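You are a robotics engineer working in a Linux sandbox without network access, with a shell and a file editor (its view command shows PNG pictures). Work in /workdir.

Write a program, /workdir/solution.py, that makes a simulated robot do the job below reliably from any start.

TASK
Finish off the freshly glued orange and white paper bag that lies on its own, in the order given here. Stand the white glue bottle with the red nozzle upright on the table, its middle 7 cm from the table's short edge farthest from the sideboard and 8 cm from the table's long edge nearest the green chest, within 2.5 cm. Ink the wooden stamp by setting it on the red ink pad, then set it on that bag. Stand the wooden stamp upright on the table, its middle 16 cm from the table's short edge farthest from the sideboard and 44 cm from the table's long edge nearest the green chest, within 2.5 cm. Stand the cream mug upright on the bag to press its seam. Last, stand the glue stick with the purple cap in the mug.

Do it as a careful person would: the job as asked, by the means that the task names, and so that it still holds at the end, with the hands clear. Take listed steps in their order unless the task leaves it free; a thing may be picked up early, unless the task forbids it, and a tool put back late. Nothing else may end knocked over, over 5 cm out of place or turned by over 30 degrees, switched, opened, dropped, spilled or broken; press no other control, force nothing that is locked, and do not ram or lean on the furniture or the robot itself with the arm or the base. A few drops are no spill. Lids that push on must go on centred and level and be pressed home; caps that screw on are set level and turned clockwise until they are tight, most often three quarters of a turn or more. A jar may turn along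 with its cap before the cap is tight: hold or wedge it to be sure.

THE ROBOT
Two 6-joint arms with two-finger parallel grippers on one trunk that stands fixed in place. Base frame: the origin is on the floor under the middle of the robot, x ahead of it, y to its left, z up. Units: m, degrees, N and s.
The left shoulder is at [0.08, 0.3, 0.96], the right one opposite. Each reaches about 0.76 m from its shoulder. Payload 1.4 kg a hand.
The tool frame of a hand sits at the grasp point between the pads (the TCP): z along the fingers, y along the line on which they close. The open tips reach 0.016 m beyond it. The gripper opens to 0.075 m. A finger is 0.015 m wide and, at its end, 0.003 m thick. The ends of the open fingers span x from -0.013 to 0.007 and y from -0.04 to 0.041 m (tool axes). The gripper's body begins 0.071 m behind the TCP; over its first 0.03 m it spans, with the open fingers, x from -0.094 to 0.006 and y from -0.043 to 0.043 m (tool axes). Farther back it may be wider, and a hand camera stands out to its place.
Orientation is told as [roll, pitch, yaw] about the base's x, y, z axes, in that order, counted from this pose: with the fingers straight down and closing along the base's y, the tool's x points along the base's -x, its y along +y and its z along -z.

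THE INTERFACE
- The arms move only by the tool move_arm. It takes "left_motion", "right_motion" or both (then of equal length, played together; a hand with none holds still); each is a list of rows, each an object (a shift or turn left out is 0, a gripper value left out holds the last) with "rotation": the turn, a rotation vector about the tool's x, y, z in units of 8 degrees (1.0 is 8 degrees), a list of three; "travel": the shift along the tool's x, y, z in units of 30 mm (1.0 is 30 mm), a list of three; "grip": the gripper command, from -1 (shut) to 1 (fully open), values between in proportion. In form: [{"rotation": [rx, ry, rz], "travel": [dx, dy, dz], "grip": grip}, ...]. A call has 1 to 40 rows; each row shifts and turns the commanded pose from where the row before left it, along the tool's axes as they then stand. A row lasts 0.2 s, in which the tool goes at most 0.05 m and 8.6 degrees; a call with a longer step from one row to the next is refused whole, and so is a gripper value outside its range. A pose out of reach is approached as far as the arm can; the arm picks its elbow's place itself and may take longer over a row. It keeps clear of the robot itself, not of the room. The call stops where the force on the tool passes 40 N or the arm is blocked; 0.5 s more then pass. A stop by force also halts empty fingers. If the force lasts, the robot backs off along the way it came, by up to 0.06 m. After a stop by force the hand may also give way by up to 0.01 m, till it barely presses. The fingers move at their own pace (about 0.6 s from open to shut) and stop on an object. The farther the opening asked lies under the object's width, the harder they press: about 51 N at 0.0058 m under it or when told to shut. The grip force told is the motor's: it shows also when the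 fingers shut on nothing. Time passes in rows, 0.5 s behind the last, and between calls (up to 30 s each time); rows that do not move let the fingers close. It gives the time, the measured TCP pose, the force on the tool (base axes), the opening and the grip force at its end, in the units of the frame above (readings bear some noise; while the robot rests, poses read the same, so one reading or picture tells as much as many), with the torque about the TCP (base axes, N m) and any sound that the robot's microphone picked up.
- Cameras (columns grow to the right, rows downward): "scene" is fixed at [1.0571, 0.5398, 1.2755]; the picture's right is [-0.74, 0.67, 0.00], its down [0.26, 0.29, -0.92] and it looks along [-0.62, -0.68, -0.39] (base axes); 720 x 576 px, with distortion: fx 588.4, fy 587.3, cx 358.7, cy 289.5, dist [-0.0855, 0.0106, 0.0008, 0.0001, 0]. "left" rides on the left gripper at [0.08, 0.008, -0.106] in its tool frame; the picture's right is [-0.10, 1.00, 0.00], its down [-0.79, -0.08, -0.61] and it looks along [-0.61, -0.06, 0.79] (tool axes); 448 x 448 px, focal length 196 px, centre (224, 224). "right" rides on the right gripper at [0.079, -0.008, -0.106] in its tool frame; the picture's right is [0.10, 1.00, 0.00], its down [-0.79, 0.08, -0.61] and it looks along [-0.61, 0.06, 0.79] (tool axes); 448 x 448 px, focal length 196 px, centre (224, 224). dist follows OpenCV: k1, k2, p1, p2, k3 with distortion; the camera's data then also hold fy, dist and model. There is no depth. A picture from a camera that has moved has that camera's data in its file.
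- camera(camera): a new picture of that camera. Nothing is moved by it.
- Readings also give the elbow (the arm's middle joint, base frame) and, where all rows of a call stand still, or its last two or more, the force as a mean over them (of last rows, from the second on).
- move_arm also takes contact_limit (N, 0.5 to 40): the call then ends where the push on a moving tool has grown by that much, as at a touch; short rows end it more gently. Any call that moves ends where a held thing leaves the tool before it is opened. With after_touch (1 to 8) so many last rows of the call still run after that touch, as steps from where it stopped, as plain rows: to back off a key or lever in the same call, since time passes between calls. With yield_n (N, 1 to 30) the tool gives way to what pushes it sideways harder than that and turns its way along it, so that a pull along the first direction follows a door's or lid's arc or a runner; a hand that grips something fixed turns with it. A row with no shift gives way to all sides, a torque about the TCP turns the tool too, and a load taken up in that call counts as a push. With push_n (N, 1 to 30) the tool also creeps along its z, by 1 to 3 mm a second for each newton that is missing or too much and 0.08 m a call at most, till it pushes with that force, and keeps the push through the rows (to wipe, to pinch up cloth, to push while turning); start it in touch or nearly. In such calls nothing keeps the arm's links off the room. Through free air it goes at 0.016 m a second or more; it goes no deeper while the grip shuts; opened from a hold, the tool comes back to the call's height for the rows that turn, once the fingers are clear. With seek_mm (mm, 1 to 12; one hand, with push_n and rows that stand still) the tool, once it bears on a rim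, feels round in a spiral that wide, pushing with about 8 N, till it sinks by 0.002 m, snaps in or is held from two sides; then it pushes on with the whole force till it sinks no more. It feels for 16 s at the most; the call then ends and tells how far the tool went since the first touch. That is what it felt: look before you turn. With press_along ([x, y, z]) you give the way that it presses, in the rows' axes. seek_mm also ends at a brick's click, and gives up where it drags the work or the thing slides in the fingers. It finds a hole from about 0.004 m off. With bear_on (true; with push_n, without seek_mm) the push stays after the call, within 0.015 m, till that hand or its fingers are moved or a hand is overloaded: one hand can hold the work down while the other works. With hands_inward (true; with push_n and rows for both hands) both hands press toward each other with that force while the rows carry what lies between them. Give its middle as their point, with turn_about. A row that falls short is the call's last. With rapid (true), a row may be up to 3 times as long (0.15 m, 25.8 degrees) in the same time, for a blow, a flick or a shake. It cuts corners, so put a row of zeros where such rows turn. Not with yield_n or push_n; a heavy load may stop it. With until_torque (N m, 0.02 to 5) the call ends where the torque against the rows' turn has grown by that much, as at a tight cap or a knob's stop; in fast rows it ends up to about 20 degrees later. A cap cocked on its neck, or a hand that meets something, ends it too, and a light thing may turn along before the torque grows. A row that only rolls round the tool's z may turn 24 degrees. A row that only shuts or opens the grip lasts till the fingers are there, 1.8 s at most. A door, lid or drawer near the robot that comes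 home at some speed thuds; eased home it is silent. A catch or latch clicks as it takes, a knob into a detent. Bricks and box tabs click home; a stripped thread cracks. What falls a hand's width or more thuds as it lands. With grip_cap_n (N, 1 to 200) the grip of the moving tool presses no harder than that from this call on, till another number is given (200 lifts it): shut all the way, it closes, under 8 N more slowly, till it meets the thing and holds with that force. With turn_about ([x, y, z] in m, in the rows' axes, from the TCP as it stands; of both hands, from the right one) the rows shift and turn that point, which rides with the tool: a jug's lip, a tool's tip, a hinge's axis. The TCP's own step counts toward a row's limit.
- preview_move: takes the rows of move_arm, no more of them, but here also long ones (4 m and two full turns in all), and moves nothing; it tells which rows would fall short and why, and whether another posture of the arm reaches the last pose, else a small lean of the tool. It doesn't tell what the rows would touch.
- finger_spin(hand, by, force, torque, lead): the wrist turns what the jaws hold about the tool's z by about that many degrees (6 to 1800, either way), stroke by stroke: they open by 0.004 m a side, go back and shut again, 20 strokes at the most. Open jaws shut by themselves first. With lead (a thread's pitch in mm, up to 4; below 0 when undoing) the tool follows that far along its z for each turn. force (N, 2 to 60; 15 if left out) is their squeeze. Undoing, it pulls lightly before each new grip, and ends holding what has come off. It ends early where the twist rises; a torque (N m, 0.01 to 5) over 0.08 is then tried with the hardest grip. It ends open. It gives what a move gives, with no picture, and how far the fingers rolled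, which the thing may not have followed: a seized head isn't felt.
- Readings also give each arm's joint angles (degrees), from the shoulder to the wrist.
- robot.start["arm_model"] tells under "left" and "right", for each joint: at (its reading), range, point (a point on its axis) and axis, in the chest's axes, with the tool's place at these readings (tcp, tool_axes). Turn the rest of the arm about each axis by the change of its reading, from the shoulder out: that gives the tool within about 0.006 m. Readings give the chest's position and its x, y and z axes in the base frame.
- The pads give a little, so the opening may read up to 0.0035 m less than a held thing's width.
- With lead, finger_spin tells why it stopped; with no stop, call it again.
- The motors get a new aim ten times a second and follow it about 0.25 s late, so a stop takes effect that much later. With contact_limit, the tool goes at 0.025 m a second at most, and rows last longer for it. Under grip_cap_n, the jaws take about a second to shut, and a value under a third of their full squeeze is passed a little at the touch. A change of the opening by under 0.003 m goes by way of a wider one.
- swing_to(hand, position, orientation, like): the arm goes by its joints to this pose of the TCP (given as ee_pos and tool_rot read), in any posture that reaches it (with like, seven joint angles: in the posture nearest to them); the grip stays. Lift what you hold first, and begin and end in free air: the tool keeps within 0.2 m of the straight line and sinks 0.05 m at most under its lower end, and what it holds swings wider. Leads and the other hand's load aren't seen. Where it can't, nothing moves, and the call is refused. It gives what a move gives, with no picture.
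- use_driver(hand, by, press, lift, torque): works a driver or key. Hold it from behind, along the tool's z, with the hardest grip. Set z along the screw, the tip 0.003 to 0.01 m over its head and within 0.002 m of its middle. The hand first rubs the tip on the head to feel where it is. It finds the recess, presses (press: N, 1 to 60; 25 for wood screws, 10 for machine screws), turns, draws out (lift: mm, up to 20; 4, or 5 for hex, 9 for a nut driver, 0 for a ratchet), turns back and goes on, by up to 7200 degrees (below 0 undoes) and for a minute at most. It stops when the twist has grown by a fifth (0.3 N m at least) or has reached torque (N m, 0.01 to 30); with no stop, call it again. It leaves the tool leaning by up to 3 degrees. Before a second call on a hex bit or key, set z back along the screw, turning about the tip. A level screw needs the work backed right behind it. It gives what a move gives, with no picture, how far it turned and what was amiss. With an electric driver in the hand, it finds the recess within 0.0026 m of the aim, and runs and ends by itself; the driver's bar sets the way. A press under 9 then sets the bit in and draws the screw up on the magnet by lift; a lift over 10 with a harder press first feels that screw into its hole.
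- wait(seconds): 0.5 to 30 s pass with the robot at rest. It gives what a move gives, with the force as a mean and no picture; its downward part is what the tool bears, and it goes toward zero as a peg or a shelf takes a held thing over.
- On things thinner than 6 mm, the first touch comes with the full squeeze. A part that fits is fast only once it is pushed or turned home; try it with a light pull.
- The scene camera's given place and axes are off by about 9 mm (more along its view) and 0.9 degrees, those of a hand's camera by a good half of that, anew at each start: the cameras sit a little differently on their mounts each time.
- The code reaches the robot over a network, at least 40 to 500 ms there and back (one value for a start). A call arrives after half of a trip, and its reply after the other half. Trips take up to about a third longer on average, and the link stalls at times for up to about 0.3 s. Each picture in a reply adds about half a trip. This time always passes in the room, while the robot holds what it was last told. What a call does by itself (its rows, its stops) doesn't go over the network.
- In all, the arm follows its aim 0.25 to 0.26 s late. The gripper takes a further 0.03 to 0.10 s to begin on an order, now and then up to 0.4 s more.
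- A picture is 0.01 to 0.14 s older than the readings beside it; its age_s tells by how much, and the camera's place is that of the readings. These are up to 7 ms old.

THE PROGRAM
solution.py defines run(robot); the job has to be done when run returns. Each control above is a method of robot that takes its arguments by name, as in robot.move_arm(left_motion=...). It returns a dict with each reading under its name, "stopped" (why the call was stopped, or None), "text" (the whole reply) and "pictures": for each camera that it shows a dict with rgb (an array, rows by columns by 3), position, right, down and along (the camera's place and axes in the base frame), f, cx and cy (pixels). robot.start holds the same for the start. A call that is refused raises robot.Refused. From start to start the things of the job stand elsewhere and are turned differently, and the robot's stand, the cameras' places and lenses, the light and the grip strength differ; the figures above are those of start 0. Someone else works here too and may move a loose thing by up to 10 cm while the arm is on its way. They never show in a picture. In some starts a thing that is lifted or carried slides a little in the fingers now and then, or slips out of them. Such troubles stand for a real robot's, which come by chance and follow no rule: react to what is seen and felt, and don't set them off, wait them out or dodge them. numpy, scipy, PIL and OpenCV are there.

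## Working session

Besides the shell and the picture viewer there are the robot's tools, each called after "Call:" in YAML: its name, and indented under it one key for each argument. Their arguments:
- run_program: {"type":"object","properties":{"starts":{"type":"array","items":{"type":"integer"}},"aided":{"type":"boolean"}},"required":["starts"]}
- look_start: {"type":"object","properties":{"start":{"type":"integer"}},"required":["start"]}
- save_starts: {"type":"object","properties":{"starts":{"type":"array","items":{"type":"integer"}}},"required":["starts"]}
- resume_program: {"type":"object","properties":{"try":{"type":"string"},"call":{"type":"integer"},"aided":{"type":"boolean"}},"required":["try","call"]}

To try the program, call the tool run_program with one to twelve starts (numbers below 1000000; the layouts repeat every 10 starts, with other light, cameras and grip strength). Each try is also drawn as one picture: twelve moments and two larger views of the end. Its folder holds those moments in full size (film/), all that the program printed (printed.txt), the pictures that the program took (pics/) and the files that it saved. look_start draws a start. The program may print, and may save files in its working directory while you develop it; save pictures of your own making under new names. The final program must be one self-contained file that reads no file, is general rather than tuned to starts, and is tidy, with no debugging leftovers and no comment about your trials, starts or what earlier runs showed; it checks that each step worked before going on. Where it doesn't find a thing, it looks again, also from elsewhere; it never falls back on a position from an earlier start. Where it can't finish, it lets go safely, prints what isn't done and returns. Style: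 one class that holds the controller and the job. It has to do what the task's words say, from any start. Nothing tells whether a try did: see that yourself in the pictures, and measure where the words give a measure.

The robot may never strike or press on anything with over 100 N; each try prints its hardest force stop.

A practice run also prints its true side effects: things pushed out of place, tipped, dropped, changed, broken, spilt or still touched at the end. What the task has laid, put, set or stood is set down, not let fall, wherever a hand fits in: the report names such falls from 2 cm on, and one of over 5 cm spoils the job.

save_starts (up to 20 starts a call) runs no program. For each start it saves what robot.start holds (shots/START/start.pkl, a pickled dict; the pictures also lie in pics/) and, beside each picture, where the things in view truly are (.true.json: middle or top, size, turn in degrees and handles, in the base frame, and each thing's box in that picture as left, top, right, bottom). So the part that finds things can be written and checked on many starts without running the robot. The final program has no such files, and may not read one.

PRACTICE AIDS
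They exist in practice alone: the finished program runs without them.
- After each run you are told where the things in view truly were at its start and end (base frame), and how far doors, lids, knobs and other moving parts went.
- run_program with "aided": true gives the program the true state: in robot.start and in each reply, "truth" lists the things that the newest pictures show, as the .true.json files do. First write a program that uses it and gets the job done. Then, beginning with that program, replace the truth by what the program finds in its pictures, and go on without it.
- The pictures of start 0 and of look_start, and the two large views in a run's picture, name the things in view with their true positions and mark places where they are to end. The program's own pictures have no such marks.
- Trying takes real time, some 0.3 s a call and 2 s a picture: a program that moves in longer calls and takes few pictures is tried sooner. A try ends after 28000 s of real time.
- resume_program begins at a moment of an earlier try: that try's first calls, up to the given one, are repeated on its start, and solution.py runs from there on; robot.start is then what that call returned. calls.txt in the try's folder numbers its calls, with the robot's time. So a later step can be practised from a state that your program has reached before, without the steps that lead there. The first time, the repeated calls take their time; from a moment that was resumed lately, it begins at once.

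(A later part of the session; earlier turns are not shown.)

```bash
cd /workdir; ls dev; wc -l dev/p*.py; export OMP_NUM_THREADS=1 OPENBLAS_NUM_THREADS=1; timeout 200 python dev/rep.py all 010
```

```text
a.png
a1.png
a2.png
b.png
b1.png
b2.png
build.sh
bundle.py
c.png
ds.py
e1.py
e2.py
e3.py
e4.py
e5.py
ed.py
elev.py
explore_tail.py
fake.py
faults.py
kin.py
lag.py
lib.py
logtail.py
mont.py
off.py
old1
old2
old3
p0.py
p1.py
p2.py
p3.py
p4.py
p5.py
reg.py
rep.py
sol.py
t1.py
t10.py
t11.py
t12.py
t13.py
t14.py
t15.py
t15r.py
t16.py
t17.py
t18.py
t19.py
t2.py
t20.py
t21.py
t22.py
t23.py
t24.py
t24r.py
t25.py
t26.py
t27.py
t28.py
t29.py
t3.py
t30.py
t4.py
t5.py
t6.py
t7.py
t8.py
   135 dev/p0.py
   229 dev/p1.py
   292 dev/p2.py
   360 dev/p3.py
   247 dev/p4.py
   486 dev/p5.py
  1749 total
##### 010_start1000
  ok [ 2 -1]t0
44 FAULT belief of stamp shifted [-63.  58.]
49 MISSING stamp [.07]
49 pick_up FALSE
52   search stamp 0.89 was [.89] d[ 63 -58  0]
52 find stamp looks3 | err[-4 -3 0] tilt 0/0 foot0.75
52 == ink the stamp False off[57 97]t0
68 FAULT belief of ink pad shifted [-18. -18.]
72 MISSING ink pad [.58]
72 line_up FALSE
75   search ink pad 0.96 was [.96] d[16 18 -1]
  ok [4 0]t0
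86 FAULT belief of stamp shifted [-62.  33.]
90 MISSING stamp [.12]
90 MISSING ink pad [.51]
90 pick_up FALSE
94   search stamp 0.92 was [.92] d[ 61 -31  0]
94 find stamp looks4 | err[-5 -3 0] tilt 0/0 foot0.764
98 find ink pad looks4 | err[-4 -2 0] tilt 0/None foot0
98 == stamp the bag False off[278 24]t0
  ok [7 7]t0
125 FAULT belief of stamp shifted [74. 55.]
129 MISSING stamp [.1]
129 pick_up FALSE
133   search stamp 0.90 was [.9] d[-70 -55  0]
133 find stamp looks4 | err[-5 -3 1] tilt 0/0 foot0.751
133 == d the stamp at its place False off[-345 108]t0
  ok [0 2]t0
175 TRUE MOVE mug [20 5 0] tilt 0
175 MISSING mug [.98]
175 still_fits FALSE
177 pick_up FALSE
180   search mug 0.96 was [.96] d[20 5 0]
180 find mug looks3 | err[-5 -6 3] tilt 0/0 foot0.75
180 == stand the mug on the bag False off[ 382 -222]t0
187 TRUE MOVE mug [20 4 0] tilt 0
187 MISSING mug [.93]
187 still_fits FALSE
189 pick_up FALSE
192   search mug 0.96 was [.94] d[22 -1 1]
192 find mug looks3 | err[-5 -6 3] tilt 1/0 foot0.75
192 == stand the mug on the bag False off[ 403 -222]t0
192 PLAN NONE
195 find mug looks3 | err[-5 -6 3] tilt 1/0 foot0.75
198 find bag looks3 | err[-1 -1 1] tilt 0/None foot0
198 == stand the mug on the bag False off[ 403 -222]t0
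198 PLAN NONE
201 find mug looks3 | err[-5 -6 3] tilt 1/0 foot0.75
204 find bag looks3 | err[-1 -1 1] tilt 0/None foot0
204 == stand the mug on the bag False off[ 403 -222]t0
204 PLAN NONE
207 find mug looks3 | err[-5 -6 3] tilt 1/0 foot0.75
211 find bag looks4 | err[-1 1 1] tilt 0/None foot0
211 == stand the mug on the bag False off[ 403 -222]t0
211 PLAN NONE
215 find mug looks4 | err[-5 -6 3] tilt 1/0 foot0.75
219 find bag looks4 | err[-1 0 1] tilt 0/None foot0
219 == stand the mug on the bag False off[ 403 -222]t0
219 PLAN NONE
223 find mug looks4 | err[-5 -6 3] tilt 1/0 foot0.75
226 find bag looks3 | err[ 0 -1 1] tilt 0/None foot0
226 == stand the mug on the bag False off[ 403 -222]t0
226 PLAN NONE
229 find mug looks3 | err[-6 -5 3] tilt 1/0 foot0.75
232 find bag looks3 | err[-1 0 2] tilt 0/None foot0
232 == stand the mug on the bag False off[ 403 -222]t0
232 PLAN NONE
235 find mug looks3 | err[-6 -6 3] tilt 1/0 foot0.75
238 find bag looks3 | err[-1 -1 1] tilt 0/None foot0
238 == stand the mug on the bag False off[ 403 -222]t0
238 PLAN NONE
241 find mug looks3 | err[-5 -6 3] tilt 1/0 foot0.75
244 find bag looks3 | err[-1 0 1] tilt 0/None foot0
244 == stand the mug on the bag False off[ 403 -222]t0
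244 PLAN NONE
247 find mug looks3 | err[-6 -6 3] tilt 1/0 foot0.75
250 find bag looks3 | err[-1 -1 1] tilt 0/None foot0
250 == stand the mug on the bag False off[ 403 -222]t0
250 PLAN NONE
253 find mug looks3 | err[-5 -7 3] tilt 1/0 foot0.75
256 find bag looks3 | err[-1 -1 1] tilt 0/None foot0
256 == stand the mug on the bag False off[ 403 -222]t0
   Giving up: I cannot get the mug to its place.
Not done: stand the mug on the bag; stand the glue stick in the mug.
calls 258 real 894
##### 010_start1013
23   search mug 0.73 was [.73] d
23 find mug looks3 | err[ 6 -3 3] tilt 0/0 foot0.75
23   search ink pad 0.98 was [.98] d
23 find ink pad looks0 | err[ 9 -6 0] tilt 0/None foot0
23   search bag 0.99 was [.99] d
23 find bag looks0 | err[13 -2 1] tilt 0/None foot0
  ok [ 2 -4]t0 [2 1]t0
80 FAULT belief of stamp shifted [-7. 64.]
84 MISSING stamp [.01]
84 MISSING ink pad [.53]
84 pick_up FALSE
87   search stamp 0.91 was [.91] d[ 8 -64  0]
87 find stamp looks3 | err[ 9 -7 0] tilt 0/0 foot0.764
91 find ink pad looks4 | err[10 -5 1] tilt 0/None foot0
91 == stamp the bag False off[276 25]t0
  ok [11 12]t0 [-1 4]t0
144 FAULT belief of mug shifted [83. 55.]
148 MISSING mug [.08]
148 pick_up FALSE
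151   search mug 0.74 was [.16] d[-85 -56 -1]
151 find mug looks3 | err[ 6 -5 1] tilt 0/0 foot0.75
151 == stand the mug on the bag False off[ 263 -236]t0
166 FAULT belief of bag shifted [ 71. -53.]
166 carry NONE
171 MISSING bag [.26]
171 line_up FALSE
174   search bag 0.96 was [.96] d[-71 50  1]
187 put_aside
189 == stand the mug on the bag False off[ 106 -190]t0
  ok [ 0 -3]t0
218 FAULT belief of glue stick shifted [15. 86.]
222 MISSING glue stick [.04]
222 pick_up FALSE
225   search glue stick 0.81 was [.8] d[-16 -88 -2]
225 find glue stick looks3 | err[ 5 -6 1] tilt 0/0 foot0.75
225 == he glue stick in the mug False off[ 122 -240]t0
  ok [1 1]t0
   calls 257 real 881
##### 010_start1028
23   search glue bottle 0.00 was [.22] d
26   search glue bottle 0.00 was [.3] d
30   search glue bottle 0.00 was [.28] d
34   search glue bottle 0.00 was [.25] d
37   search glue bottle 0.00 was [.35] d
40   search glue bottle 0.00 was [.36] d
43   search glue bottle 0.00 was [.36] d
46   search glue bottle 0.00 was [.31] d
49   search glue bottle 0.00 was [.12] d
49 find glue bottle looks29
   Giving up: I cannot find the glue bottle.
Not done: stand the glue bottle at its place; ink the stamp; stamp the bag; stand the stamp at its place; stand the mug on the bag; stand the glue stick in the mug.
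calls 51 real 240
##### 010_start1031
  ok [-2 0]t0
45 FAULT belief of stamp shifted [14. 77.]
49 MISSING stamp [.0]
49 pick_up FALSE
55   search stamp 0.70 was [.7] d[-15 -78  0]
55 find stamp looks6 | err[ 7 -8 0] tilt 0/0 foot0.75
55 == ink the stamp False off[ 0 123]t0
  ok [-1 -4]t0
79 FAULT belief of stamp shifted [-41.  79.]
83 MISSING stamp [.04]
83 MISSING ink pad [.41]
83 pick_up FALSE
86   search stamp 0.92 was [.92] d[ 43 -79  0]
86 find stamp looks3 | err[ 7 -8 0] tilt 0/0 foot0.764
89 find ink pad looks3 | err[ 7 -7 0] tilt 0/None foot0
89 == stamp the bag False off[175 208]t0
  ok [12 1]t0 [-3 1]t0
137 FAULT belief of mug shifted [ 1. 37.]
141 MISSING mug [.2]
141 pick_up FALSE
144   search mug 0.84 was [.84] d[ 0 -37  0]
144 find mug looks3 | err[ 5 -11  2] tilt 0/0 foot0.75
144 == stand the mug on the bag False off[343 60]t0
  ok [4 4]t0
189 FAULT belief of mug shifted [31.  8.]
  ok [20 3]t0
211 find glue stick looks6 | err[ 5 -8 4] tilt 0/0 foot0.757
211 REVISED [np.True_, np.True_, np.True_, np.True_, np.False_, np.False_]
211 PLAN glue stick left c2.2 lean8>8 ASIDE t7
219 move False x2 [-7 -1 -8] [-0.3  2.   0.4]
220 pick_up FALSE
220 == stand the mug on the bag False off[8 5]t0
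220 PLAN glue stick left c2.3 lean8>8 ASIDE t7
228 move False x2 [-7 3 -6] [0.8 1.8 0.1]
229 pick_up FALSE
229 == stand the mug on the bag False off[9 7]t0
229 PLAN glue stick left c1.0 lean0>0 ASIDE t340
235 MISSING glue stick [.36]
235 still_fits FALSE
236 pick_up FALSE
242 find glue stick looks6 | err[ 6 -7 -5] tilt 0/0 foot0.757
242 == stand the mug on the bag False off[10 6]t0
242 PLAN glue stick left c0.8 lean24>24 ASIDE t399
254 TRUE MOVE mug [-10  2 30] tilt 1
256 carry NONE
256 carry NONE
259 TRUE MOVE mug [ 22 -104 -16] tilt 5
260 MISSING mug [.26]
260 line_up FALSE
264 TRUE MOVE mug [-3 2 36] tilt 4
267 TRUE MOVE mug [-1 0 40] tilt 4
271 TRUE MOVE mug [ 28 24 -67] tilt 48
273 line_up FALSE
277 TRUE MOVE mug [-1 -1 37] tilt 46
280 TRUE MOVE mug [-1 0 38] tilt 45
284 TRUE MOVE mug [ 7  6 -65] tilt 70
294 put_aside
295 TRUE MOVE mug [-34 -30 -50] tilt 90
296 MISSING glue stick [.05]
296 MISSING bag [.77]
327 find glue stick looks31 | err[ 45 -25 32] tilt 0/91 foot0.748
336   search mug 0.63 was [.22] d[ 45 -70 38]
336 find mug looks9 | err[ 3 -7 3] tilt 93/90 foot0.72
339 find bag looks3 | err[ 7 -1 2] tilt 0/None foot0
339 == stand the mug on the bag False off[ 18 -88]t90
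339 PLAN NONE
371 find glue stick looks32 | err[ 45 -25 32] tilt 0/91 foot0.748
375 find mug looks4 | err[ 4 -8 4] tilt 90/90 foot0.72
378 find bag looks3 | err[ 7 -1 2] tilt 0/None foot0
378 == stand the mug on the bag False off[ 18 -88]t90
378 PLAN glue stick left c1.1 lean32>32 ASIDE t110
382 still_fits FALSE
382 pick_up FALSE
415 find glue stick looks33 | err[ 45 -25 32] tilt 0/91 foot0.748
415 == stand the mug on the bag False off[ 18 -88]t90
415 PLAN glue stick left c1.4 lean48>48 ASIDE t110
419 still_fits FALSE
419 pick_up FALSE
433 find glue stick looks14 | err[-21 -55 -4] tilt 90/91 foot0.748
433 == stand the mug on the bag False off[ 18 -88]t90
437 MISSING glue stick [.36]
437 pick_up FALSE
470 find glue stick looks33 | err[-21 -55 -4] tilt 90/91 foot0.748
470 == stand the mug on the bag False off[ 18 -88]t90
483 TRUE MOVE glue stick [ 3 -3 38] tilt 83
489 TRUE MOVE glue stick [-7 85 20] tilt 3
496 TRUE MOVE glue stick [ 2  0 -18] tilt 0
503   search glue stick 0.60 was [.56] d[ 16 181 -1]
503 find glue stick looks6 | err[ 5 -5 3] tilt 1/0 foot0.757
  ok [2 4]t0
509 MISSING glue stick [.35]
509 still_fits FALSE
510 pick_up FALSE
516 find glue stick looks6 | err[ 9 -6 -6] tilt 0/0 foot0.757
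516 == he glue stick in the mug False off[ 4 -22]t0
532 TRUE MOVE mug [-6 2 29] tilt 2
535 TRUE MOVE mug [-13 17 93] tilt 2
537 MISSING mug [.17]
537 line_up FALSE
541 TRUE MOVE mug [-1 0 40] tilt 2
547 TRUE MOVE mug [10 -2 19] tilt 4
548 carry NONE
551 TRUE MOVE mug [ 52 256 -165] tilt 2
557 put_aside
558 TRUE MOVE mug [ 1 -1 -16] tilt 1
559 MISSING glue stick [.42]
565 find glue stick looks6 | err[11 -6 -7] tilt 0/1 foot0.757
574   search mug 0.87 was [.78] d[ 50 248  0]
574 find mug looks9 | err[ 8 -6 2] tilt 0/1 foot0.749
574 == he glue stick in the mug False off[20 6]t1
574 REVISED [np.True_, np.True_, np.True_, np.True_, np.False_, False]
574 PLAN mug left c1.3 lean16>16 ASIDE t211
588 TRUE MOVE glue stick [-9 -3 29] tilt 2
588 TRUE MOVE top blank of the fanned pile [-11  1  0] tilt None
592 TRUE MOVE glue stick [ -55 -105 -10] tilt 1
593 MISSING glue stick [.05]
593 line_up FALSE
595 TRUE MOVE glue stick [-4 0 11] tilt 1
598 TRUE MOVE glue stick [-2 -1 40] tilt 1
601 TRUE MOVE glue stick [-3 0 40] tilt 1
605 TRUE MOVE glue stick [ 9  1 -94] tilt 1
612 TRUE MOVE glue stick [ 3  0 -17] tilt 0
619   search glue stick 0.82 was [.82] d[ -69 -112  0]
619 find glue stick looks6 | err[ 7 -9 -6] tilt 0/0 foot0.757
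619 == stand the mug on the bag False off[-11 140]t0
   Giving up: I cannot get the mug to its place.
Not done: stand the mug on the bag; stand the glue stick in the mug.
calls 621 real 3843
##### 010_start2005
36 FAULT drop glue bottle at 13/24 z0.766
39 carry NONE
47   search glue bottle 0.79 was [.79] d[-16 21 -15]
47 find glue bottle looks4 | err[ 6 -4 0] tilt 90/90 foot0.75
47 == glue bottle at its place False off[ 3 47]t90
  ok [-4 1]t0 [2 0]t0 [ 8 -2]t0 [1 0]t0
166 move False x2 [3 3 8] [ 1.  -0.8 -0.1]
166 line_up FALSE
  ok [3 2]t0 [ 0 -4]t0
218 find glue stick looks6 | err[ 9 -6 5] tilt 0/0 foot0.757
   calls 220 real 798
##### 010_start2106
  ok [-1 -5]t0 [ 1 -6]t0 [10 10]t0
116 FAULT drop stamp at 4/36 z0.818
119 carry NONE
127   search stamp 0.91 was [.9] d[ -3  3 -69]
127 find stamp looks4 | err[-3 2 -3] tilt 1/0 foot0.751
127 == d the stamp at its place False off[-334 107]t0
  ok [-6 -4]t0 [4 3]t0 [ 1 -1]t0
217 find glue stick looks6 | err[-3 1 4] tilt 0/0 foot0.757
   calls 219 real 799
##### 010_start2209
  ok [-3 -6]t0 [3 3]t0 [8 5]t0 [-5 -4]t0
147 FAULT drop mug at 9/38 z0.814
150 carry NONE
181 find mug looks27 | err[-57 40 95] tilt 3/89 foot0.719
181 == stand the mug on the bag False off[ 351 -175]t89
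   Giving up: I cannot find the mug.
Not done: stand the mug on the bag; stand the glue stick in the mug.
calls 183 real 656
##### 010_start2302
  ok [ 6 -1]t0 [5 1]t0 [ 4 -1]t0 [0 1]t0
143 move False x2 [4 4 9] [ 1.1 -1.   0.1]
143 line_up FALSE
  ok [2 1]t0
170 FAULT drop glue stick at 7/16 z0.823
171 TEXT heard: thud
173 carry NONE
209 find glue stick looks32 | err[ 79 -29 816] tilt 0/90 foot0.042
209 == he glue stick in the mug False off[-173 -78]t90
   Giving up: I cannot find the glue stick.
Not done: stand the glue stick in the mug.
calls 211 real 879
```

```bash
cd /workdir; cat dev/p0.py dev/p5.py
```

```text
"""Finishes the glued paper bag: bottle up, stamp inked and used, mug on the bag, stick in the mug.

The arms' readings and the cameras' places are only roughly true, so the robot first calibrates
itself by matching the tablecloth between the hand cameras and the scene camera. Things are found
by fitting their shapes to the pictures. Every step is a planned pick and place that is looked at
before, during and after, and is repeated if it did not hold.

Poses are 4 x 4 matrices in the base frame, lengths are in metres and angles in radians.
"""
import itertools
from functools import partial
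from types import SimpleNamespace as Record

import cv2
import numpy as np
from scipy.spatial import cKDTree
from scipy.spatial.transform import Rotation

HANDS = ("left", "right")
JOINTS = [0, 1, 3, 4, 5, 6]  # the third of the seven readings belongs to no joint
UP = np.array([0.0, 0.0, 1.0])
FULL_OPENING = 0.075
BEAM = np.array([[-0.05, -0.44, 0.79], [0.168, 0.44, 0.86]])  # the bar that carries the shoulders
PAD_MIDDLE = -0.003  # the tool's x at the middle of the tapering finger pads
FRICTION = np.radians([0.2, 0.25, 0.4, 0.3, 0.3, 0.3])  # how far each joint stays behind its aim
STRETCH_FRICTION = np.radians([0, 1.1, 0, 0, 0, 0])  # and how much more for each metre of reach

TABLE_TOP = 0.75
CLOTH_HUE = np.array([1.08, 1.0, 1.0])  # the checked cloth's mean red, green and blue, in proportion
EDGE_ROUNDING = 0.008  # the cloth curves out of sight this far inside the table's edge
BOTTLE_PLACE = (0.08, 0.07)  # from the long edge by the chest, from the short edge
STAMP_PLACE = (0.44, 0.16)
MUG_FLOOR = 0.009
CLUTTER_HEIGHT = 0.025  # taken for all else that lies on the cloth
STANDOFF = 0.085  # the open hand comes from and leaves to this far from a grasp
LIFT = 0.035  # a thing is first lifted this far
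MOST_TRIES = 12  # at one step
STILL_THERE = 0.9  # this share of the agreement that finds a thing is enough at its known place

# How a held thing may have moved in the fingers, as (swing about their closing line, slide downward).
LOAD_GUESSES = [(0, 0), (0.25, 0), (-0.25, 0), (0, 0.012), (0.55, 0), (-0.55, 0), (0.25, 0.015), (-0.25, 0.015),
                (0, 0.025), (0.9, 0), (-0.9, 0), (1.3, 0), (-1.3, 0)]
LOAD_SPREAD = [0.005, 0.002, 0.005, 0.04, 0.12, 0.06]  # how far off each guess may be, in the tool's axes
FIRM_SPREAD = [0.003, 0.0015, 0.003, 0.015, 0.025, 0.025]  # the same for a thing that has not moved

# The first looks, as (point on the table, camera's place) for the left arm; the right one mirrors them.
SURVEY = [((0.42, 0.27), (0.34, 0.3, 1.08)), ((0.66, 0.24), (0.46, 0.28, 1.06)),
          ((0.68, 0.0), (0.48, 0.13, 1.02)), ((0.42, 0.0), (0.38, 0.1, 1.06))]

# Pictures are matched in a plan view: their projection on this grid in the table's plane.
CELL = 0.002
GRID = np.stack(np.meshgrid(np.arange(0.1, 1.0, CELL), np.arange(-0.75, 0.75, CELL), [TABLE_TOP],
                            indexing="ij"), -1)[:, :, 0].astype(np.float32)

# Expected size of the errors that the calibration estimates.
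SCENE_SPREAD = [0.009] * 3 + [0.011] * 3  # the scene camera's shift and turn
ARM_SPREAD = [0.025] * 6 + [0.002, 0.003, 0.012, 0.01] + [0.002] * 3 + [0.006] * 3  # offsets, sag, tool
VIEW_SPREAD = np.array([0.0012] * 3 + [0.005] * 3)  # what the arm's model leaves unexplained


class BagFinisher:
    """The controller and the job."""

    def __init__(self, robot):
        self.robot = robot
        self.reading = dict(robot.start)
        self.random = np.random.default_rng(0)
        self.arms = {hand: self.build_arm(hand) for hand in HANDS}
        self.things = self.build_things()
        self.error_spread = np.array(SCENE_SPREAD + 2 * ARM_SPREAD)
        self.error = np.zeros(len(self.error_spread))
        self.error_covariance = np.diag(self.error_spread ** 2)
        self.gains = {camera: np.ones(3) for camera in ("scene",) + HANDS}  # white balance
        self.scenes = []  # scene pictures, oldest first
        self.matched = []  # hand pictures that the calibration rests on
        self.reference = None  # the scene pictures' plan view
        self.table = None  # pose of the table's corner
        self.cloth = None  # grid cells seen to be bare cloth
        self.on_cloth = None  # grid cells within the cloth's bounds
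        self.clutter = np.zeros((0, 3))  # points on whatever else stands on the table
        self.failed_grasps = []  # tool poses at which a pick went wrong

    # ------------------------------------------------------------------ geometry

    @staticmethod
    def pose(position=(0, 0, 0), turn=(0, 0, 0), axes=None):
        """Poses from positions and either rotation vectors or matrices."""
        if axes is None:
            turn = np.asarray(turn, float)
            axes = Rotation.from_rotvec(turn.reshape(-1, 3)).as_matrix().reshape(turn.shape + (3,))
        position = np.asarray(position, float)
        pose = np.zeros(np.broadcast_shapes(position.shape[:-1], axes.shape[:-2]) + (4, 4))
        pose[..., :3, :3], pose[..., :3, 3], pose[..., 3, 3] = axes, position, 1
        return pose

    @staticmethod
    def apply(pose, points):
        return np.atleast_2d(points) @ np.swapaxes(pose[..., :3, :3], -1, -2) + pose[..., None, :3, 3]

    @staticmethod
    def shifted(pose, shift):
        pose = pose.copy()
        pose[..., :3, 3] += shift
        return pose

    @staticmethod
    def displaced(pose, change):
        """The pose shifted by change[:3] and turned about its own origin by change[3:]."""
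        pose = pose.copy()
        pose[:3, :3] = Rotation.from_rotvec(change[3:]).as_matrix() @ pose[:3, :3]
        pose[:3, 3] += change[:3]
        return pose

    @staticmethod
    def difference(target, pose):
        """The change that displaces pose to target."""
        turn = Rotation.from_matrix(target[:3, :3] @ pose[:3, :3].T).as_rotvec()
        return np.r_[target[:3, 3] - pose[:3, 3], turn]

    @staticmethod
    def point_motion(points, centre):
        """How points move with a small shift and a small turn about centre (n x 3 x 6)."""
        turning = np.cross(np.eye(3), (points - centre)[:, None]).transpose(0, 2, 1)
        return np.concatenate([np.broadcast_to(np.eye(3), turning.shape), turning], 2)

    @staticmethod
    def blur(image, sigma):
        return cv2.GaussianBlur(image.astype(np.float32), (0, 0), sigma)

    @staticmethod
    def sample(image, pixels):
        """The image at these pixel places (rows x columns x 2), zero outside it."""
        pixels = np.clip(pixels - 0.5, -9, 2000).astype(np.float32)
        return cv2.remap(image, pixels[..., 0], pixels[..., 1], cv2.INTER_LINEAR)


    # ------------------------------------------------------------------ moving

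    def send(self, arm, rows, **options):
        """Plays the rows; False if they were stopped or the load is gone."""
        loaded = arm.load
        for first in range(0, len(rows), 40):
            self.reading.update(self.robot.move_arm(**{arm.hand + "_motion": rows[first:first + 40]}, **options))
            stopped = self.reading["stopped"]
            if stopped:
                arm.command = self.read_pose(arm.hand)
            if loaded:
                self.feel_load(arm, afresh=stopped)
            if stopped or arm.load is not loaded:
                return False
        return True

    def feel_load(self, arm, afresh=False):
        """Keeps the load's pose with the hand, and notes it as missing once the fingers have shut on nothing."""
        if afresh:
            self.reading.update(self.robot.wait(seconds=0.5))
        thing = arm.load
        thing.pose = self.tool(arm) @ np.linalg.inv(arm.grasp)
        if self.opening(arm) < max(0.0012, arm.hold.width - 0.02):
            thing.held, thing.missing, arm.load = False, True, None

    @staticmethod
    def row(arm, command):
        step, arm.command = np.linalg.inv(arm.command) @ command, command
        return {"travel": (step[:3, 3] / 0.03).tolist(),
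                "rotation": (Rotation.from_matrix(step[:3, :3]).as_rotvec(degrees=True) / 8).tolist()}

    def steer(self, arm, commands, pace):
        """Leads the arm's aim through these poses, by up to pace a row."""
        rows, last = [], None
        legs = [self.line(start, end, pace / 3, 0.04) for start, end in zip([arm.command, *commands], commands)]
        for command in np.concatenate(legs):
            change = self.difference(command, arm.command)
            if np.linalg.norm(change[:3]) > pace or np.linalg.norm(change[3:]) > 0.13:
                rows.append(self.row(arm, last))
            last = command
        return self.send(arm, rows + [self.row(arm, last)])

    def joint_state(self, arm):
        """The joints' angles as read, how far their aim leads them, and how far friction holds them back."""
        read = self.read_pose(arm.hand)
        angles, aims = self.solve(arm, np.array([read, arm.command]))[0]
        return angles, aims - angles, self.friction(arm, read)

    @staticmethod
    def friction(arm, pose):
        return FRICTION + STRETCH_FRICTION * np.linalg.norm(pose[:2, 3] - arm.base[:2])

    def follow(self, arm, path, pace, boost=1):
        """Moves the true tool along the path, with each joint's aim ahead by what friction and the load take."""
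        angles, lead, friction = self.joint_state(arm)
        droop = lead - np.clip(lead, -friction, friction) if arm.load else 0
        aims = []
        for pose in path:
            step = self.solve(arm, self.as_read(arm, pose))[0] - angles
            short = boost * np.sign(step) * self.friction(arm, pose) + droop - lead
            lead = lead + short * (1 - np.exp(-np.abs(step) / np.where(short * step > 0, 0.004, 0.15)))
            angles = angles + step
            aims.append(np.clip(angles + lead, arm.limits[:, 0] + 0.005, arm.limits[:, 1] - 0.005))
        return self.steer(arm, self.chain(arm, np.array(aims))[2], pace)

    def move_to(self, arm, pose, tolerance, pace=0.015):
        """Moves the tool straight to pose and corrects what the soft joints leave; False if it is held up."""
        before, boost = np.zeros(3), 1
        for _ in range(6):
            shift, turn = np.split(self.difference(pose, self.tool(arm)), 2)
            distance = np.linalg.norm(shift)
            if distance < tolerance and np.linalg.norm(turn) < 12 * tolerance:
                break
            remaining, before = shift @ before / (before @ before + 1e-9), shift
            if remaining < -0.3:
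                boost *= 0.4
            lead = (arm.command - self.read_pose(arm.hand))[:3, 3] @ shift / distance
            strained = lead > 0.003 + 0.036 * np.linalg.norm(pose[:2, 3] - arm.base[:2])
            if strained and remaining > 0.85 and distance > 0.008:
                return False
            if not self.follow(arm, self.line(self.tool(arm), pose), pace, boost):
                return False
        return True

    def withdraw(self, arm, shift):
        """Moves the tool straight by shift, or as much of it as the arm reaches."""
        path = self.line(self.tool(arm), self.shifted(self.tool(arm), shift))
        reachable = np.cumprod(self.solve(arm, path)[1] > 0.01) > 0
        if reachable.any():
            self.move_to(arm, path[reachable][-1], 0.009, 0.02)

    def set_jaws(self, arm, opening, **options):
        self.send(arm, [{"grip": float(np.clip(2 * opening / FULL_OPENING - 1, -1, 1))}, {}], **options)

    def travel(self, arm, pose):
        """Takes the empty hand to pose by a free path, rising first if there is none."""
        for _ in range(2):
            path = self.route(arm, self.tool(arm), pose, self.opening(arm))
            if path is not None and self.follow(arm, path, 0.04):
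                # A row that falls short shifts the robot's aim untold; a free arm cannot be far from its aim.
                angles, lead, friction = self.joint_state(arm)
                lead = np.where(np.abs(lead) > 3 * friction, np.sign(lead) * friction, lead)
                arm.command = self.chain(arm, angles + lead)[2]
                return True
            self.withdraw(arm, 0.05 * UP - 0.02 * self.tool(arm)[:3, 2])
        return False

    def park(self, *arms):
        for arm in arms:
            side = np.sign(arm.base[1])
            pose = self.pose((0.26, 0.5 * side, 1.02), (0, 0, 0.7 * side)) @ self.pose(turn=(0, np.pi - 0.3, 0))
            if np.linalg.norm(self.tool(arm)[:3, 3] - pose[:3, 3]) > 0.04:
                self.travel(arm, pose)

    def other(self, arm):
        return self.arms[HANDS[1 - HANDS.index(arm.hand)]]

    # ------------------------------------------------------------------ looking

    def look_at(self, target, eye, arms):
        """A list with a picture of target from near eye, by the hand that gets there best; empty if none does."""
        options = [(*self.viewpoint(arm, np.array(target), np.array(eye)), arm) for arm in arms]
        pose, cost, arm = min(options, key=lambda option: option[1])
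        if np.isinf(cost):
            return []
        self.park(self.other(arm))
        return [self.take_view(arm.hand)] if self.travel(arm, pose) else []

    def look_around(self, point, arms=None):
        """Like look_at, for a point on the table and from some new side."""
        target = np.r_[point[:2], TABLE_TOP + 0.02]
        offset = self.random.normal(size=3) * (0.04, 0.07, 0) + (-0.06 - 0.5 * max(point[0] - 0.5, 0), 0, 0.29)
        return self.look_at(target, target + offset, arms or self.arms.values())

    def observe(self, arm):
        return [self.take_view(arm.hand), self.take_view("scene")]

    def recognise(self, thing, views, effort=0):
        """Searches the views for a missing thing, the wider the more effort; returns the likeliest pose."""
        pose, quality = self.search(thing, views, 0.17 + 0.04 * effort)
        unmoved = quality and thing.pose is not None and np.linalg.norm((pose - thing.pose)[:3, 3]) < 0.008
        if quality > thing.sure * (STILL_THERE if unmoved else 1 - 0.025 * effort):
            thing.pose, thing.missing = pose, False
        return pose

    def find(self, thing, views=()):
        """Finds the thing in the views, or else by looking again: at the best hint and elsewhere by turns."""
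        hint, looks = self.recognise(thing, views) if views else thing.pose, []
        for effort in range(9):
            if not thing.missing:
                break
            if hint is None or effort % 3 == 2:
                reachable = np.linalg.norm(GRID[..., :2], axis=-1) < 0.75
                point = self.random.choice(GRID[self.within(thing, 0.1 + 0.03 * effort) & reachable])
            else:
                point = self.apply(hint, thing.middle)[0]
            looks = looks[-1:] + self.look_around(point)
            hint = self.recognise(thing, looks + [self.take_view("scene")], effort)

    def missing(self):
        return [thing for thing in self.things.values() if thing.missing]
< truncated lines 298-327 >
...  else:
            raise RuntimeError("I cannot match the cameras' pictures")
        views.append(scene)
        self.map_cloth(views)
        for thing in self.things.values():
            self.find(thing, views)
            if thing.missing:
                raise RuntimeError(f"I cannot find the {thing.name}")
        bag = self.things["bag"].pose[:3, 3]
        for _ in range(5):
            self.table = self.find_table(views, bag)
            if self.table is not None:
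                return self.map_clutter()
            views += self.look_around(bag + self.random.normal(size=3) * 0.12)
        raise RuntimeError("I cannot find the table's edges")

    def uncalibrated(self):
        return [arm for arm in self.arms.values() if sum(view.arm is arm for view in self.matched) < 2]

    def track(self, thing, views):
        """Notes whether a resting thing is missing from its place, which a close hand picture also corrects.

        False if the views do not show that place.
        """
        views = [view for view in views if self.shows(view, thing, thing.pose)]
        pose, quality = self.fit_resting(thing, thing.pose, views, turn=0.025)
        if quality is None:
            return False
        thing.missing = quality < STILL_THERE * thing.sure or np.linalg.norm((pose - thing.pose)[:3, 3]) > 0.016
        if not thing.missing and any(view.arm and np.linalg.norm((view.pose - pose)[:3, 3]) < 0.35 for view in views):
            thing.pose = pose
        return True

    def review(self, views):
        """Tracks all resting things; False if one of them has just gone missing."""
        resting = [thing for thing in self.things.values() if not (thing.held or thing.missing)]
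        for thing in resting:
            self.track(thing, views)
        return not any(thing.missing for thing in resting)

    def inspect(self):
        """Takes the hands out of the way and makes sure of where everything is."""
        self.park(*self.arms.values())
        views = [self.take_view("scene")]
        for thing in self.things.values():
            if not self.track(thing, views) and not thing.flat:
                thing.missing = True
        self.find_missing()

    def check_load(self, arm, views):
        """Measures how the thing sits between the fingers; the more it seems to have swung, the better it must fit."""
        thing, tool, seat = arm.load, views[0].origin, np.linalg.inv(arm.grasp)
        best, quality = self.fit(thing, tool @ seat, views, FIRM_SPREAD, frame=tool)
        quality = quality or 0
        for count, (swing, slide) in enumerate(LOAD_GUESSES):
            if quality < (0.87 if count < 4 else 0.67):
                start = self.shifted(tool, -slide * UP) @ self.pose(turn=(0, swing, 0)) @ seat
                pose = self.fit(thing, start, views, LOAD_SPREAD, 0.012, tool)[0]
                pose, agreement = self.fit(thing, pose, views, LOAD_SPREAD, 0.006, tool)
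                doubt = 1.02 + min(0.6 * np.linalg.norm(self.difference(pose, tool @ seat)[3:]), 0.16)
                if (agreement or 0) / doubt > quality:
                    best, quality = pose, agreement / doubt
        if quality > 0.65 * thing.sure:
            arm.grasp = np.linalg.inv(best) @ tool
        self.feel_load(arm, afresh=quality < thing.sure)

    # ------------------------------------------------------------------ picking and placing

    def still_fits(self, pick, planned):
        """Whether the thing is still about where the pick was planned for, and the way to it is still free."""
        thing, arm = pick.thing, pick.arm
        target = thing.pose @ pick.grasp
        change, path = self.difference(target, planned), self.line(self.tool(arm), target)
        gaps = self.clearance(arm, path, pick.hold.opening, self.obstacles(thing.name), thing, thing.pose)
        return (not thing.missing and np.linalg.norm(change[:3]) < 0.012 and np.linalg.norm(change[3:]) < 0.2
                and np.isfinite(self.risk(arm, path, gaps + 0.003, 0.005)).all())

    def approach(self, pick):
        """Brings the open fingers round the thing, looking on the way; False if that fails."""
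        thing, arm = pick.thing, pick.arm
        planned = thing.pose @ pick.grasp
        self.park(self.other(arm))
        self.set_jaws(arm, pick.hold.opening)
        if not self.travel(arm, self.shifted(planned, pick.shift)):
            return False
        undisturbed = self.review(self.observe(arm))
        for share, tolerance in ((0.4, 0.005), (0, 0.003)):
            target = self.shifted(thing.pose @ pick.grasp, share * pick.shift)
            if not (undisturbed and self.still_fits(pick, planned) and self.move_to(arm, target, tolerance)):
                break
            self.track(thing, [self.take_view(arm.hand)] if share else self.observe(arm))
        else:
            if self.still_fits(pick, planned) and self.move_to(arm, thing.pose @ pick.grasp, 0.003):
                return True
        gone = (planned[:3, 3] + pick.shift - self.tool(arm)[:3, 3]) @ pick.shift / STANDOFF ** 2
        self.withdraw(arm, max(gone, 0) * pick.shift)
        return False

    def pick_up(self, pick):
        """Picks the thing up as planned; False if it has moved or did not come along."""
        thing, arm, hold = pick.thing, pick.arm, pick.hold
        if not self.approach(pick):
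            return False
        self.set_jaws(arm, 0, grip_cap_n=hold.force)
        arm.load, arm.hold, arm.grasp, thing.held = thing, hold, np.linalg.inv(thing.pose) @ self.tool(arm), True
        arm.grasp = arm.grasp @ self.pose((np.linalg.inv(arm.grasp) @ pick.grasp)[:3, 3] * (0, 1, 0))  # the jaws centre it
        self.feel_load(arm)
        if not arm.load:
            self.set_jaws(arm, hold.opening)
            self.withdraw(arm, pick.shift)
            return False
        self.withdraw(arm, LIFT * UP)
        if arm.load:
            self.check_load(arm, self.observe(arm))
        if not arm.load:
            self.clear_hand(arm)
        return arm.load is not None

    def clear_hand(self, arm):
        """Takes the hand up and away from a thing that has slipped out of it."""
        self.withdraw(arm, 0.06 * UP - 0.04 * self.tool(arm)[:3, 2])
        self.set_jaws(arm, FULL_OPENING)

    def line_up(self, arm, aim, placing, height):
        """Holds the load at height over its place and looks; False if the placing no longer fits."""
        grasp, point = arm.grasp, aim().point
        if not self.move_to(arm, self.shifted(placing.pose @ grasp, height * UP), 0.005):
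            return False
        views = self.observe(arm)
        self.check_load(arm, views)
        undisturbed, goal = self.review(views), aim()
        placing.pose = self.shifted(placing.pose, goal.point - point)
        return (arm.load and undisturbed and len(goal.poses) and np.linalg.norm(goal.point - point) < 0.012
                and np.linalg.norm(self.difference(arm.grasp, grasp)[3:]) < 0.15)

    def carry(self, arm, aim):
        """Brings the load to just over the goal that aim() gives; the placing, or None if it cannot."""
        thing = arm.load
        for _ in range(5):
            goal, start = aim(), self.tool(arm)
            paths = ((placing, self.carry_route(thing, arm, arm.grasp, start, placing.pose, goal))
                     for placing in self.placings(thing, arm, arm.hold, arm.grasp, thing.pose, goal)[:8])
            placing, path = next((pair for pair in paths if pair[1] is not None), (None, None))
            if path is None:
                return None
            if self.follow(arm, path, 0.025) and all(self.line_up(arm, aim, placing, height) for height in goal.looks):
                return placing
            if arm.load:
                self.withdraw(arm, max(goal.hover + placing.pose[2, 3] - thing.pose[2, 3], 0) * UP)
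            self.find_with_load(arm)
            if not arm.load:
                break
        return None

    def set_down(self, arm, placing):
        """Lowers the load until it bears on its place, lets go and takes the hand away; False if it is lost."""
        thing = arm.load
        self.move_to(arm, self.shifted(placing.pose @ arm.grasp, 0.005 * UP), 0.003, 0.01)
        fingers = self.tool(arm)[:3, 2]
        down = fingers[2] * fingers * (1, 1, 0) - UP  # slanted, since the soft wrist would skid the load forward
        for push, aimed in enumerate(thing.pose[2, 3] - 0.006 * np.arange(6)):
            height = thing.pose[2, 3]
            if not arm.load or height - aimed > 0.005 + 1.5 * max(height - placing.pose[2, 3], 0):
                break
            self.follow(arm, [self.shifted(self.tool(arm), 0.006 * down)], 0.005, 0.5 ** push)
        if not arm.load:
            return False
        thing.held, arm.load = False, None
        thing.pose = self.shifted(placing.pose, (thing.pose - placing.pose)[:3, 3] * (1, 1, 0))
        self.set_jaws(arm, arm.hold.width + placing.release)
        self.withdraw(arm, placing.shift)
        return True

    def put_aside(self, arm):
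        """Sets a load that cannot go to its goal on free cloth, or else straight down; False if it is lost."""
        thing = arm.load
        for rest, spot in itertools.product(range(len(thing.rests)), self.free_spots(thing)):
            placing = self.carry(arm, partial(self.make_goal, thing, spot, rest=rest))
            if placing or not arm.load:
                return bool(placing) and self.set_down(arm, placing)
        return self.put_straight_down(arm)

    def put_straight_down(self, arm):
        thing = arm.load
        below = self.shifted(thing.pose, (TABLE_TOP - self.apply(thing.pose, thing.surface)[:, 2].min()) * UP)
        return self.set_down(arm, Record(pose=below, shift=STANDOFF * UP, release=0.03))

    def deliver(self, arm, aim):
        """Empties the hand and looks at the result; True if the load was set on the goal that aim() gives."""
        placing = self.carry(arm, aim)
        delivered = bool(placing) and self.set_down(arm, placing)
        if not delivered and not (arm.load and self.put_aside(arm)):
            self.clear_hand(arm)
        self.review(self.observe(arm))
        return delivered

    # ------------------------------------------------------------------ the job

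    def on_the_table(self, thing, place):
        return self.make_goal(thing, self.apply(self.table, np.array([*place, 0]))[0])

    def on_the_pad(self, stamp):
        pad = self.things["ink pad"].pose
        askew = np.radians(np.arange(-50, 51, 10))
        turns = np.arctan2(pad[1, 0], pad[0, 0]) + np.r_[askew, askew + np.pi]
        return self.make_goal(stamp, pad[:3, 3], turns, 2.5 * np.r_[askew, askew] ** 2, "ink pad")

    def on_the_bag(self, thing):
        return self.make_goal(thing, self.things["bag"].pose[:3, 3], support="bag")

    def in_the_mug(self, stick):
        floor = self.things["mug"].pose[:3, 3] + MUG_FLOOR * UP
        return self.make_goal(stick, floor, support="mug", looks=(0.112, 0.102), release=0.014)

    def list_steps(self):
        """The job's steps in their order, with how far from its goal and from upright each thing may be left."""
        def step(text, name, tolerance, aim, *details, lean=0.26):
            thing = self.things[name]
            return Record(text=text, thing=thing, tolerance=tolerance, lean=lean, aim=partial(aim, thing, *details),
                          done=False, tries=0)

        return [step("stand the glue bottle at its place", "glue bottle", 0.011, self.on_the_table, BOTTLE_PLACE),
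                step("ink the stamp", "stamp", 0.013, self.on_the_pad),
                step("stamp the bag", "stamp", 0.027, self.on_the_bag),
                step("stand the stamp at its place", "stamp", 0.011, self.on_the_table, STAMP_PLACE),
                step("stand the mug on the bag", "mug", 0.012, self.on_the_bag),
                step("stand the glue stick in the mug", "glue stick", 0.028, self.in_the_mug, lean=0.6)]

    def holds(self, step, margin=0):
        """Whether the step's thing stands at its goal."""
        pose = step.thing.pose
        offset = (self.apply(pose, step.thing.key)[0] - step.aim().point)[:2]
        return pose[2, 2] > np.cos(step.lean) and np.linalg.norm(offset) < step.tolerance + margin

    def attempt(self, step):
        """One pick and place toward the step; True if it is then seen to have set the thing on its goal."""
        needed = [self.things[name] for name in (step.thing.name, step.aim().support) if name]
        for thing in needed:
            if thing.missing:
                raise RuntimeError(f"I cannot find the {thing.name}")
        pick, delivered = self.plan_next(step.thing, step.aim), False
        if not pick:
            for thing in needed:
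                thing.missing = True  # a fresh look may show a way
        elif not self.pick_up(pick):
            self.failed_grasps.append(pick.tool)
        else:
            delivered = self.deliver(pick.arm, pick.aside or step.aim) and not pick.aside
        self.find_missing()
        return delivered and not step.thing.missing and self.holds(step)

    def revise(self, steps):
        """Takes up again each step whose result is still needed but no longer holds."""
        bottle, inking, stamping, stamp, mug, stick = steps
        for step in (bottle, stamp, mug, stick) + (inking,) * (not stamping.done):
            step.done = step.done and self.holds(step, 0.006)
        stick.done = stick.done and mug.done
        for step in (bottle, stamp, mug, stick):
            step.thing.placed = step.done

    def work(self, steps):
        """Attempts the first open step until a last look finds them all done."""
        while step := next((step for step in steps if not step.done), None):
            step.tries += 1
            if step.tries > MOST_TRIES:
                raise RuntimeError(f"I cannot get the {step.thing.name} to its place")
            step.done = self.attempt(step)
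            if all(step.done for step in steps):
                self.inspect()
            self.revise(steps)

    def leave(self):
        """Sets down whatever is still held and takes both hands out of the way."""
        for arm in self.arms.values():
            if arm.load:
                self.put_straight_down(arm)
        self.park(*self.arms.values())

    def run(self):
        steps = self.list_steps()
        try:
            self.survey()
            self.work(steps)
            for thing in self.missing():
                print(f"Not checked at the end: the {thing.name}, which I no longer see.")
        except (RuntimeError, ValueError, cv2.error, self.robot.Refused) as trouble:
            print(f"Giving up: {trouble}.")
            print(f"Not done: {'; '.join(step.text for step in steps if not step.done) or 'the last check'}.")
            for arm in self.arms.values():
                arm.command = self.read_pose(arm.hand)
        self.leave()


def run(robot):
    BagFinisher(robot).run()
```

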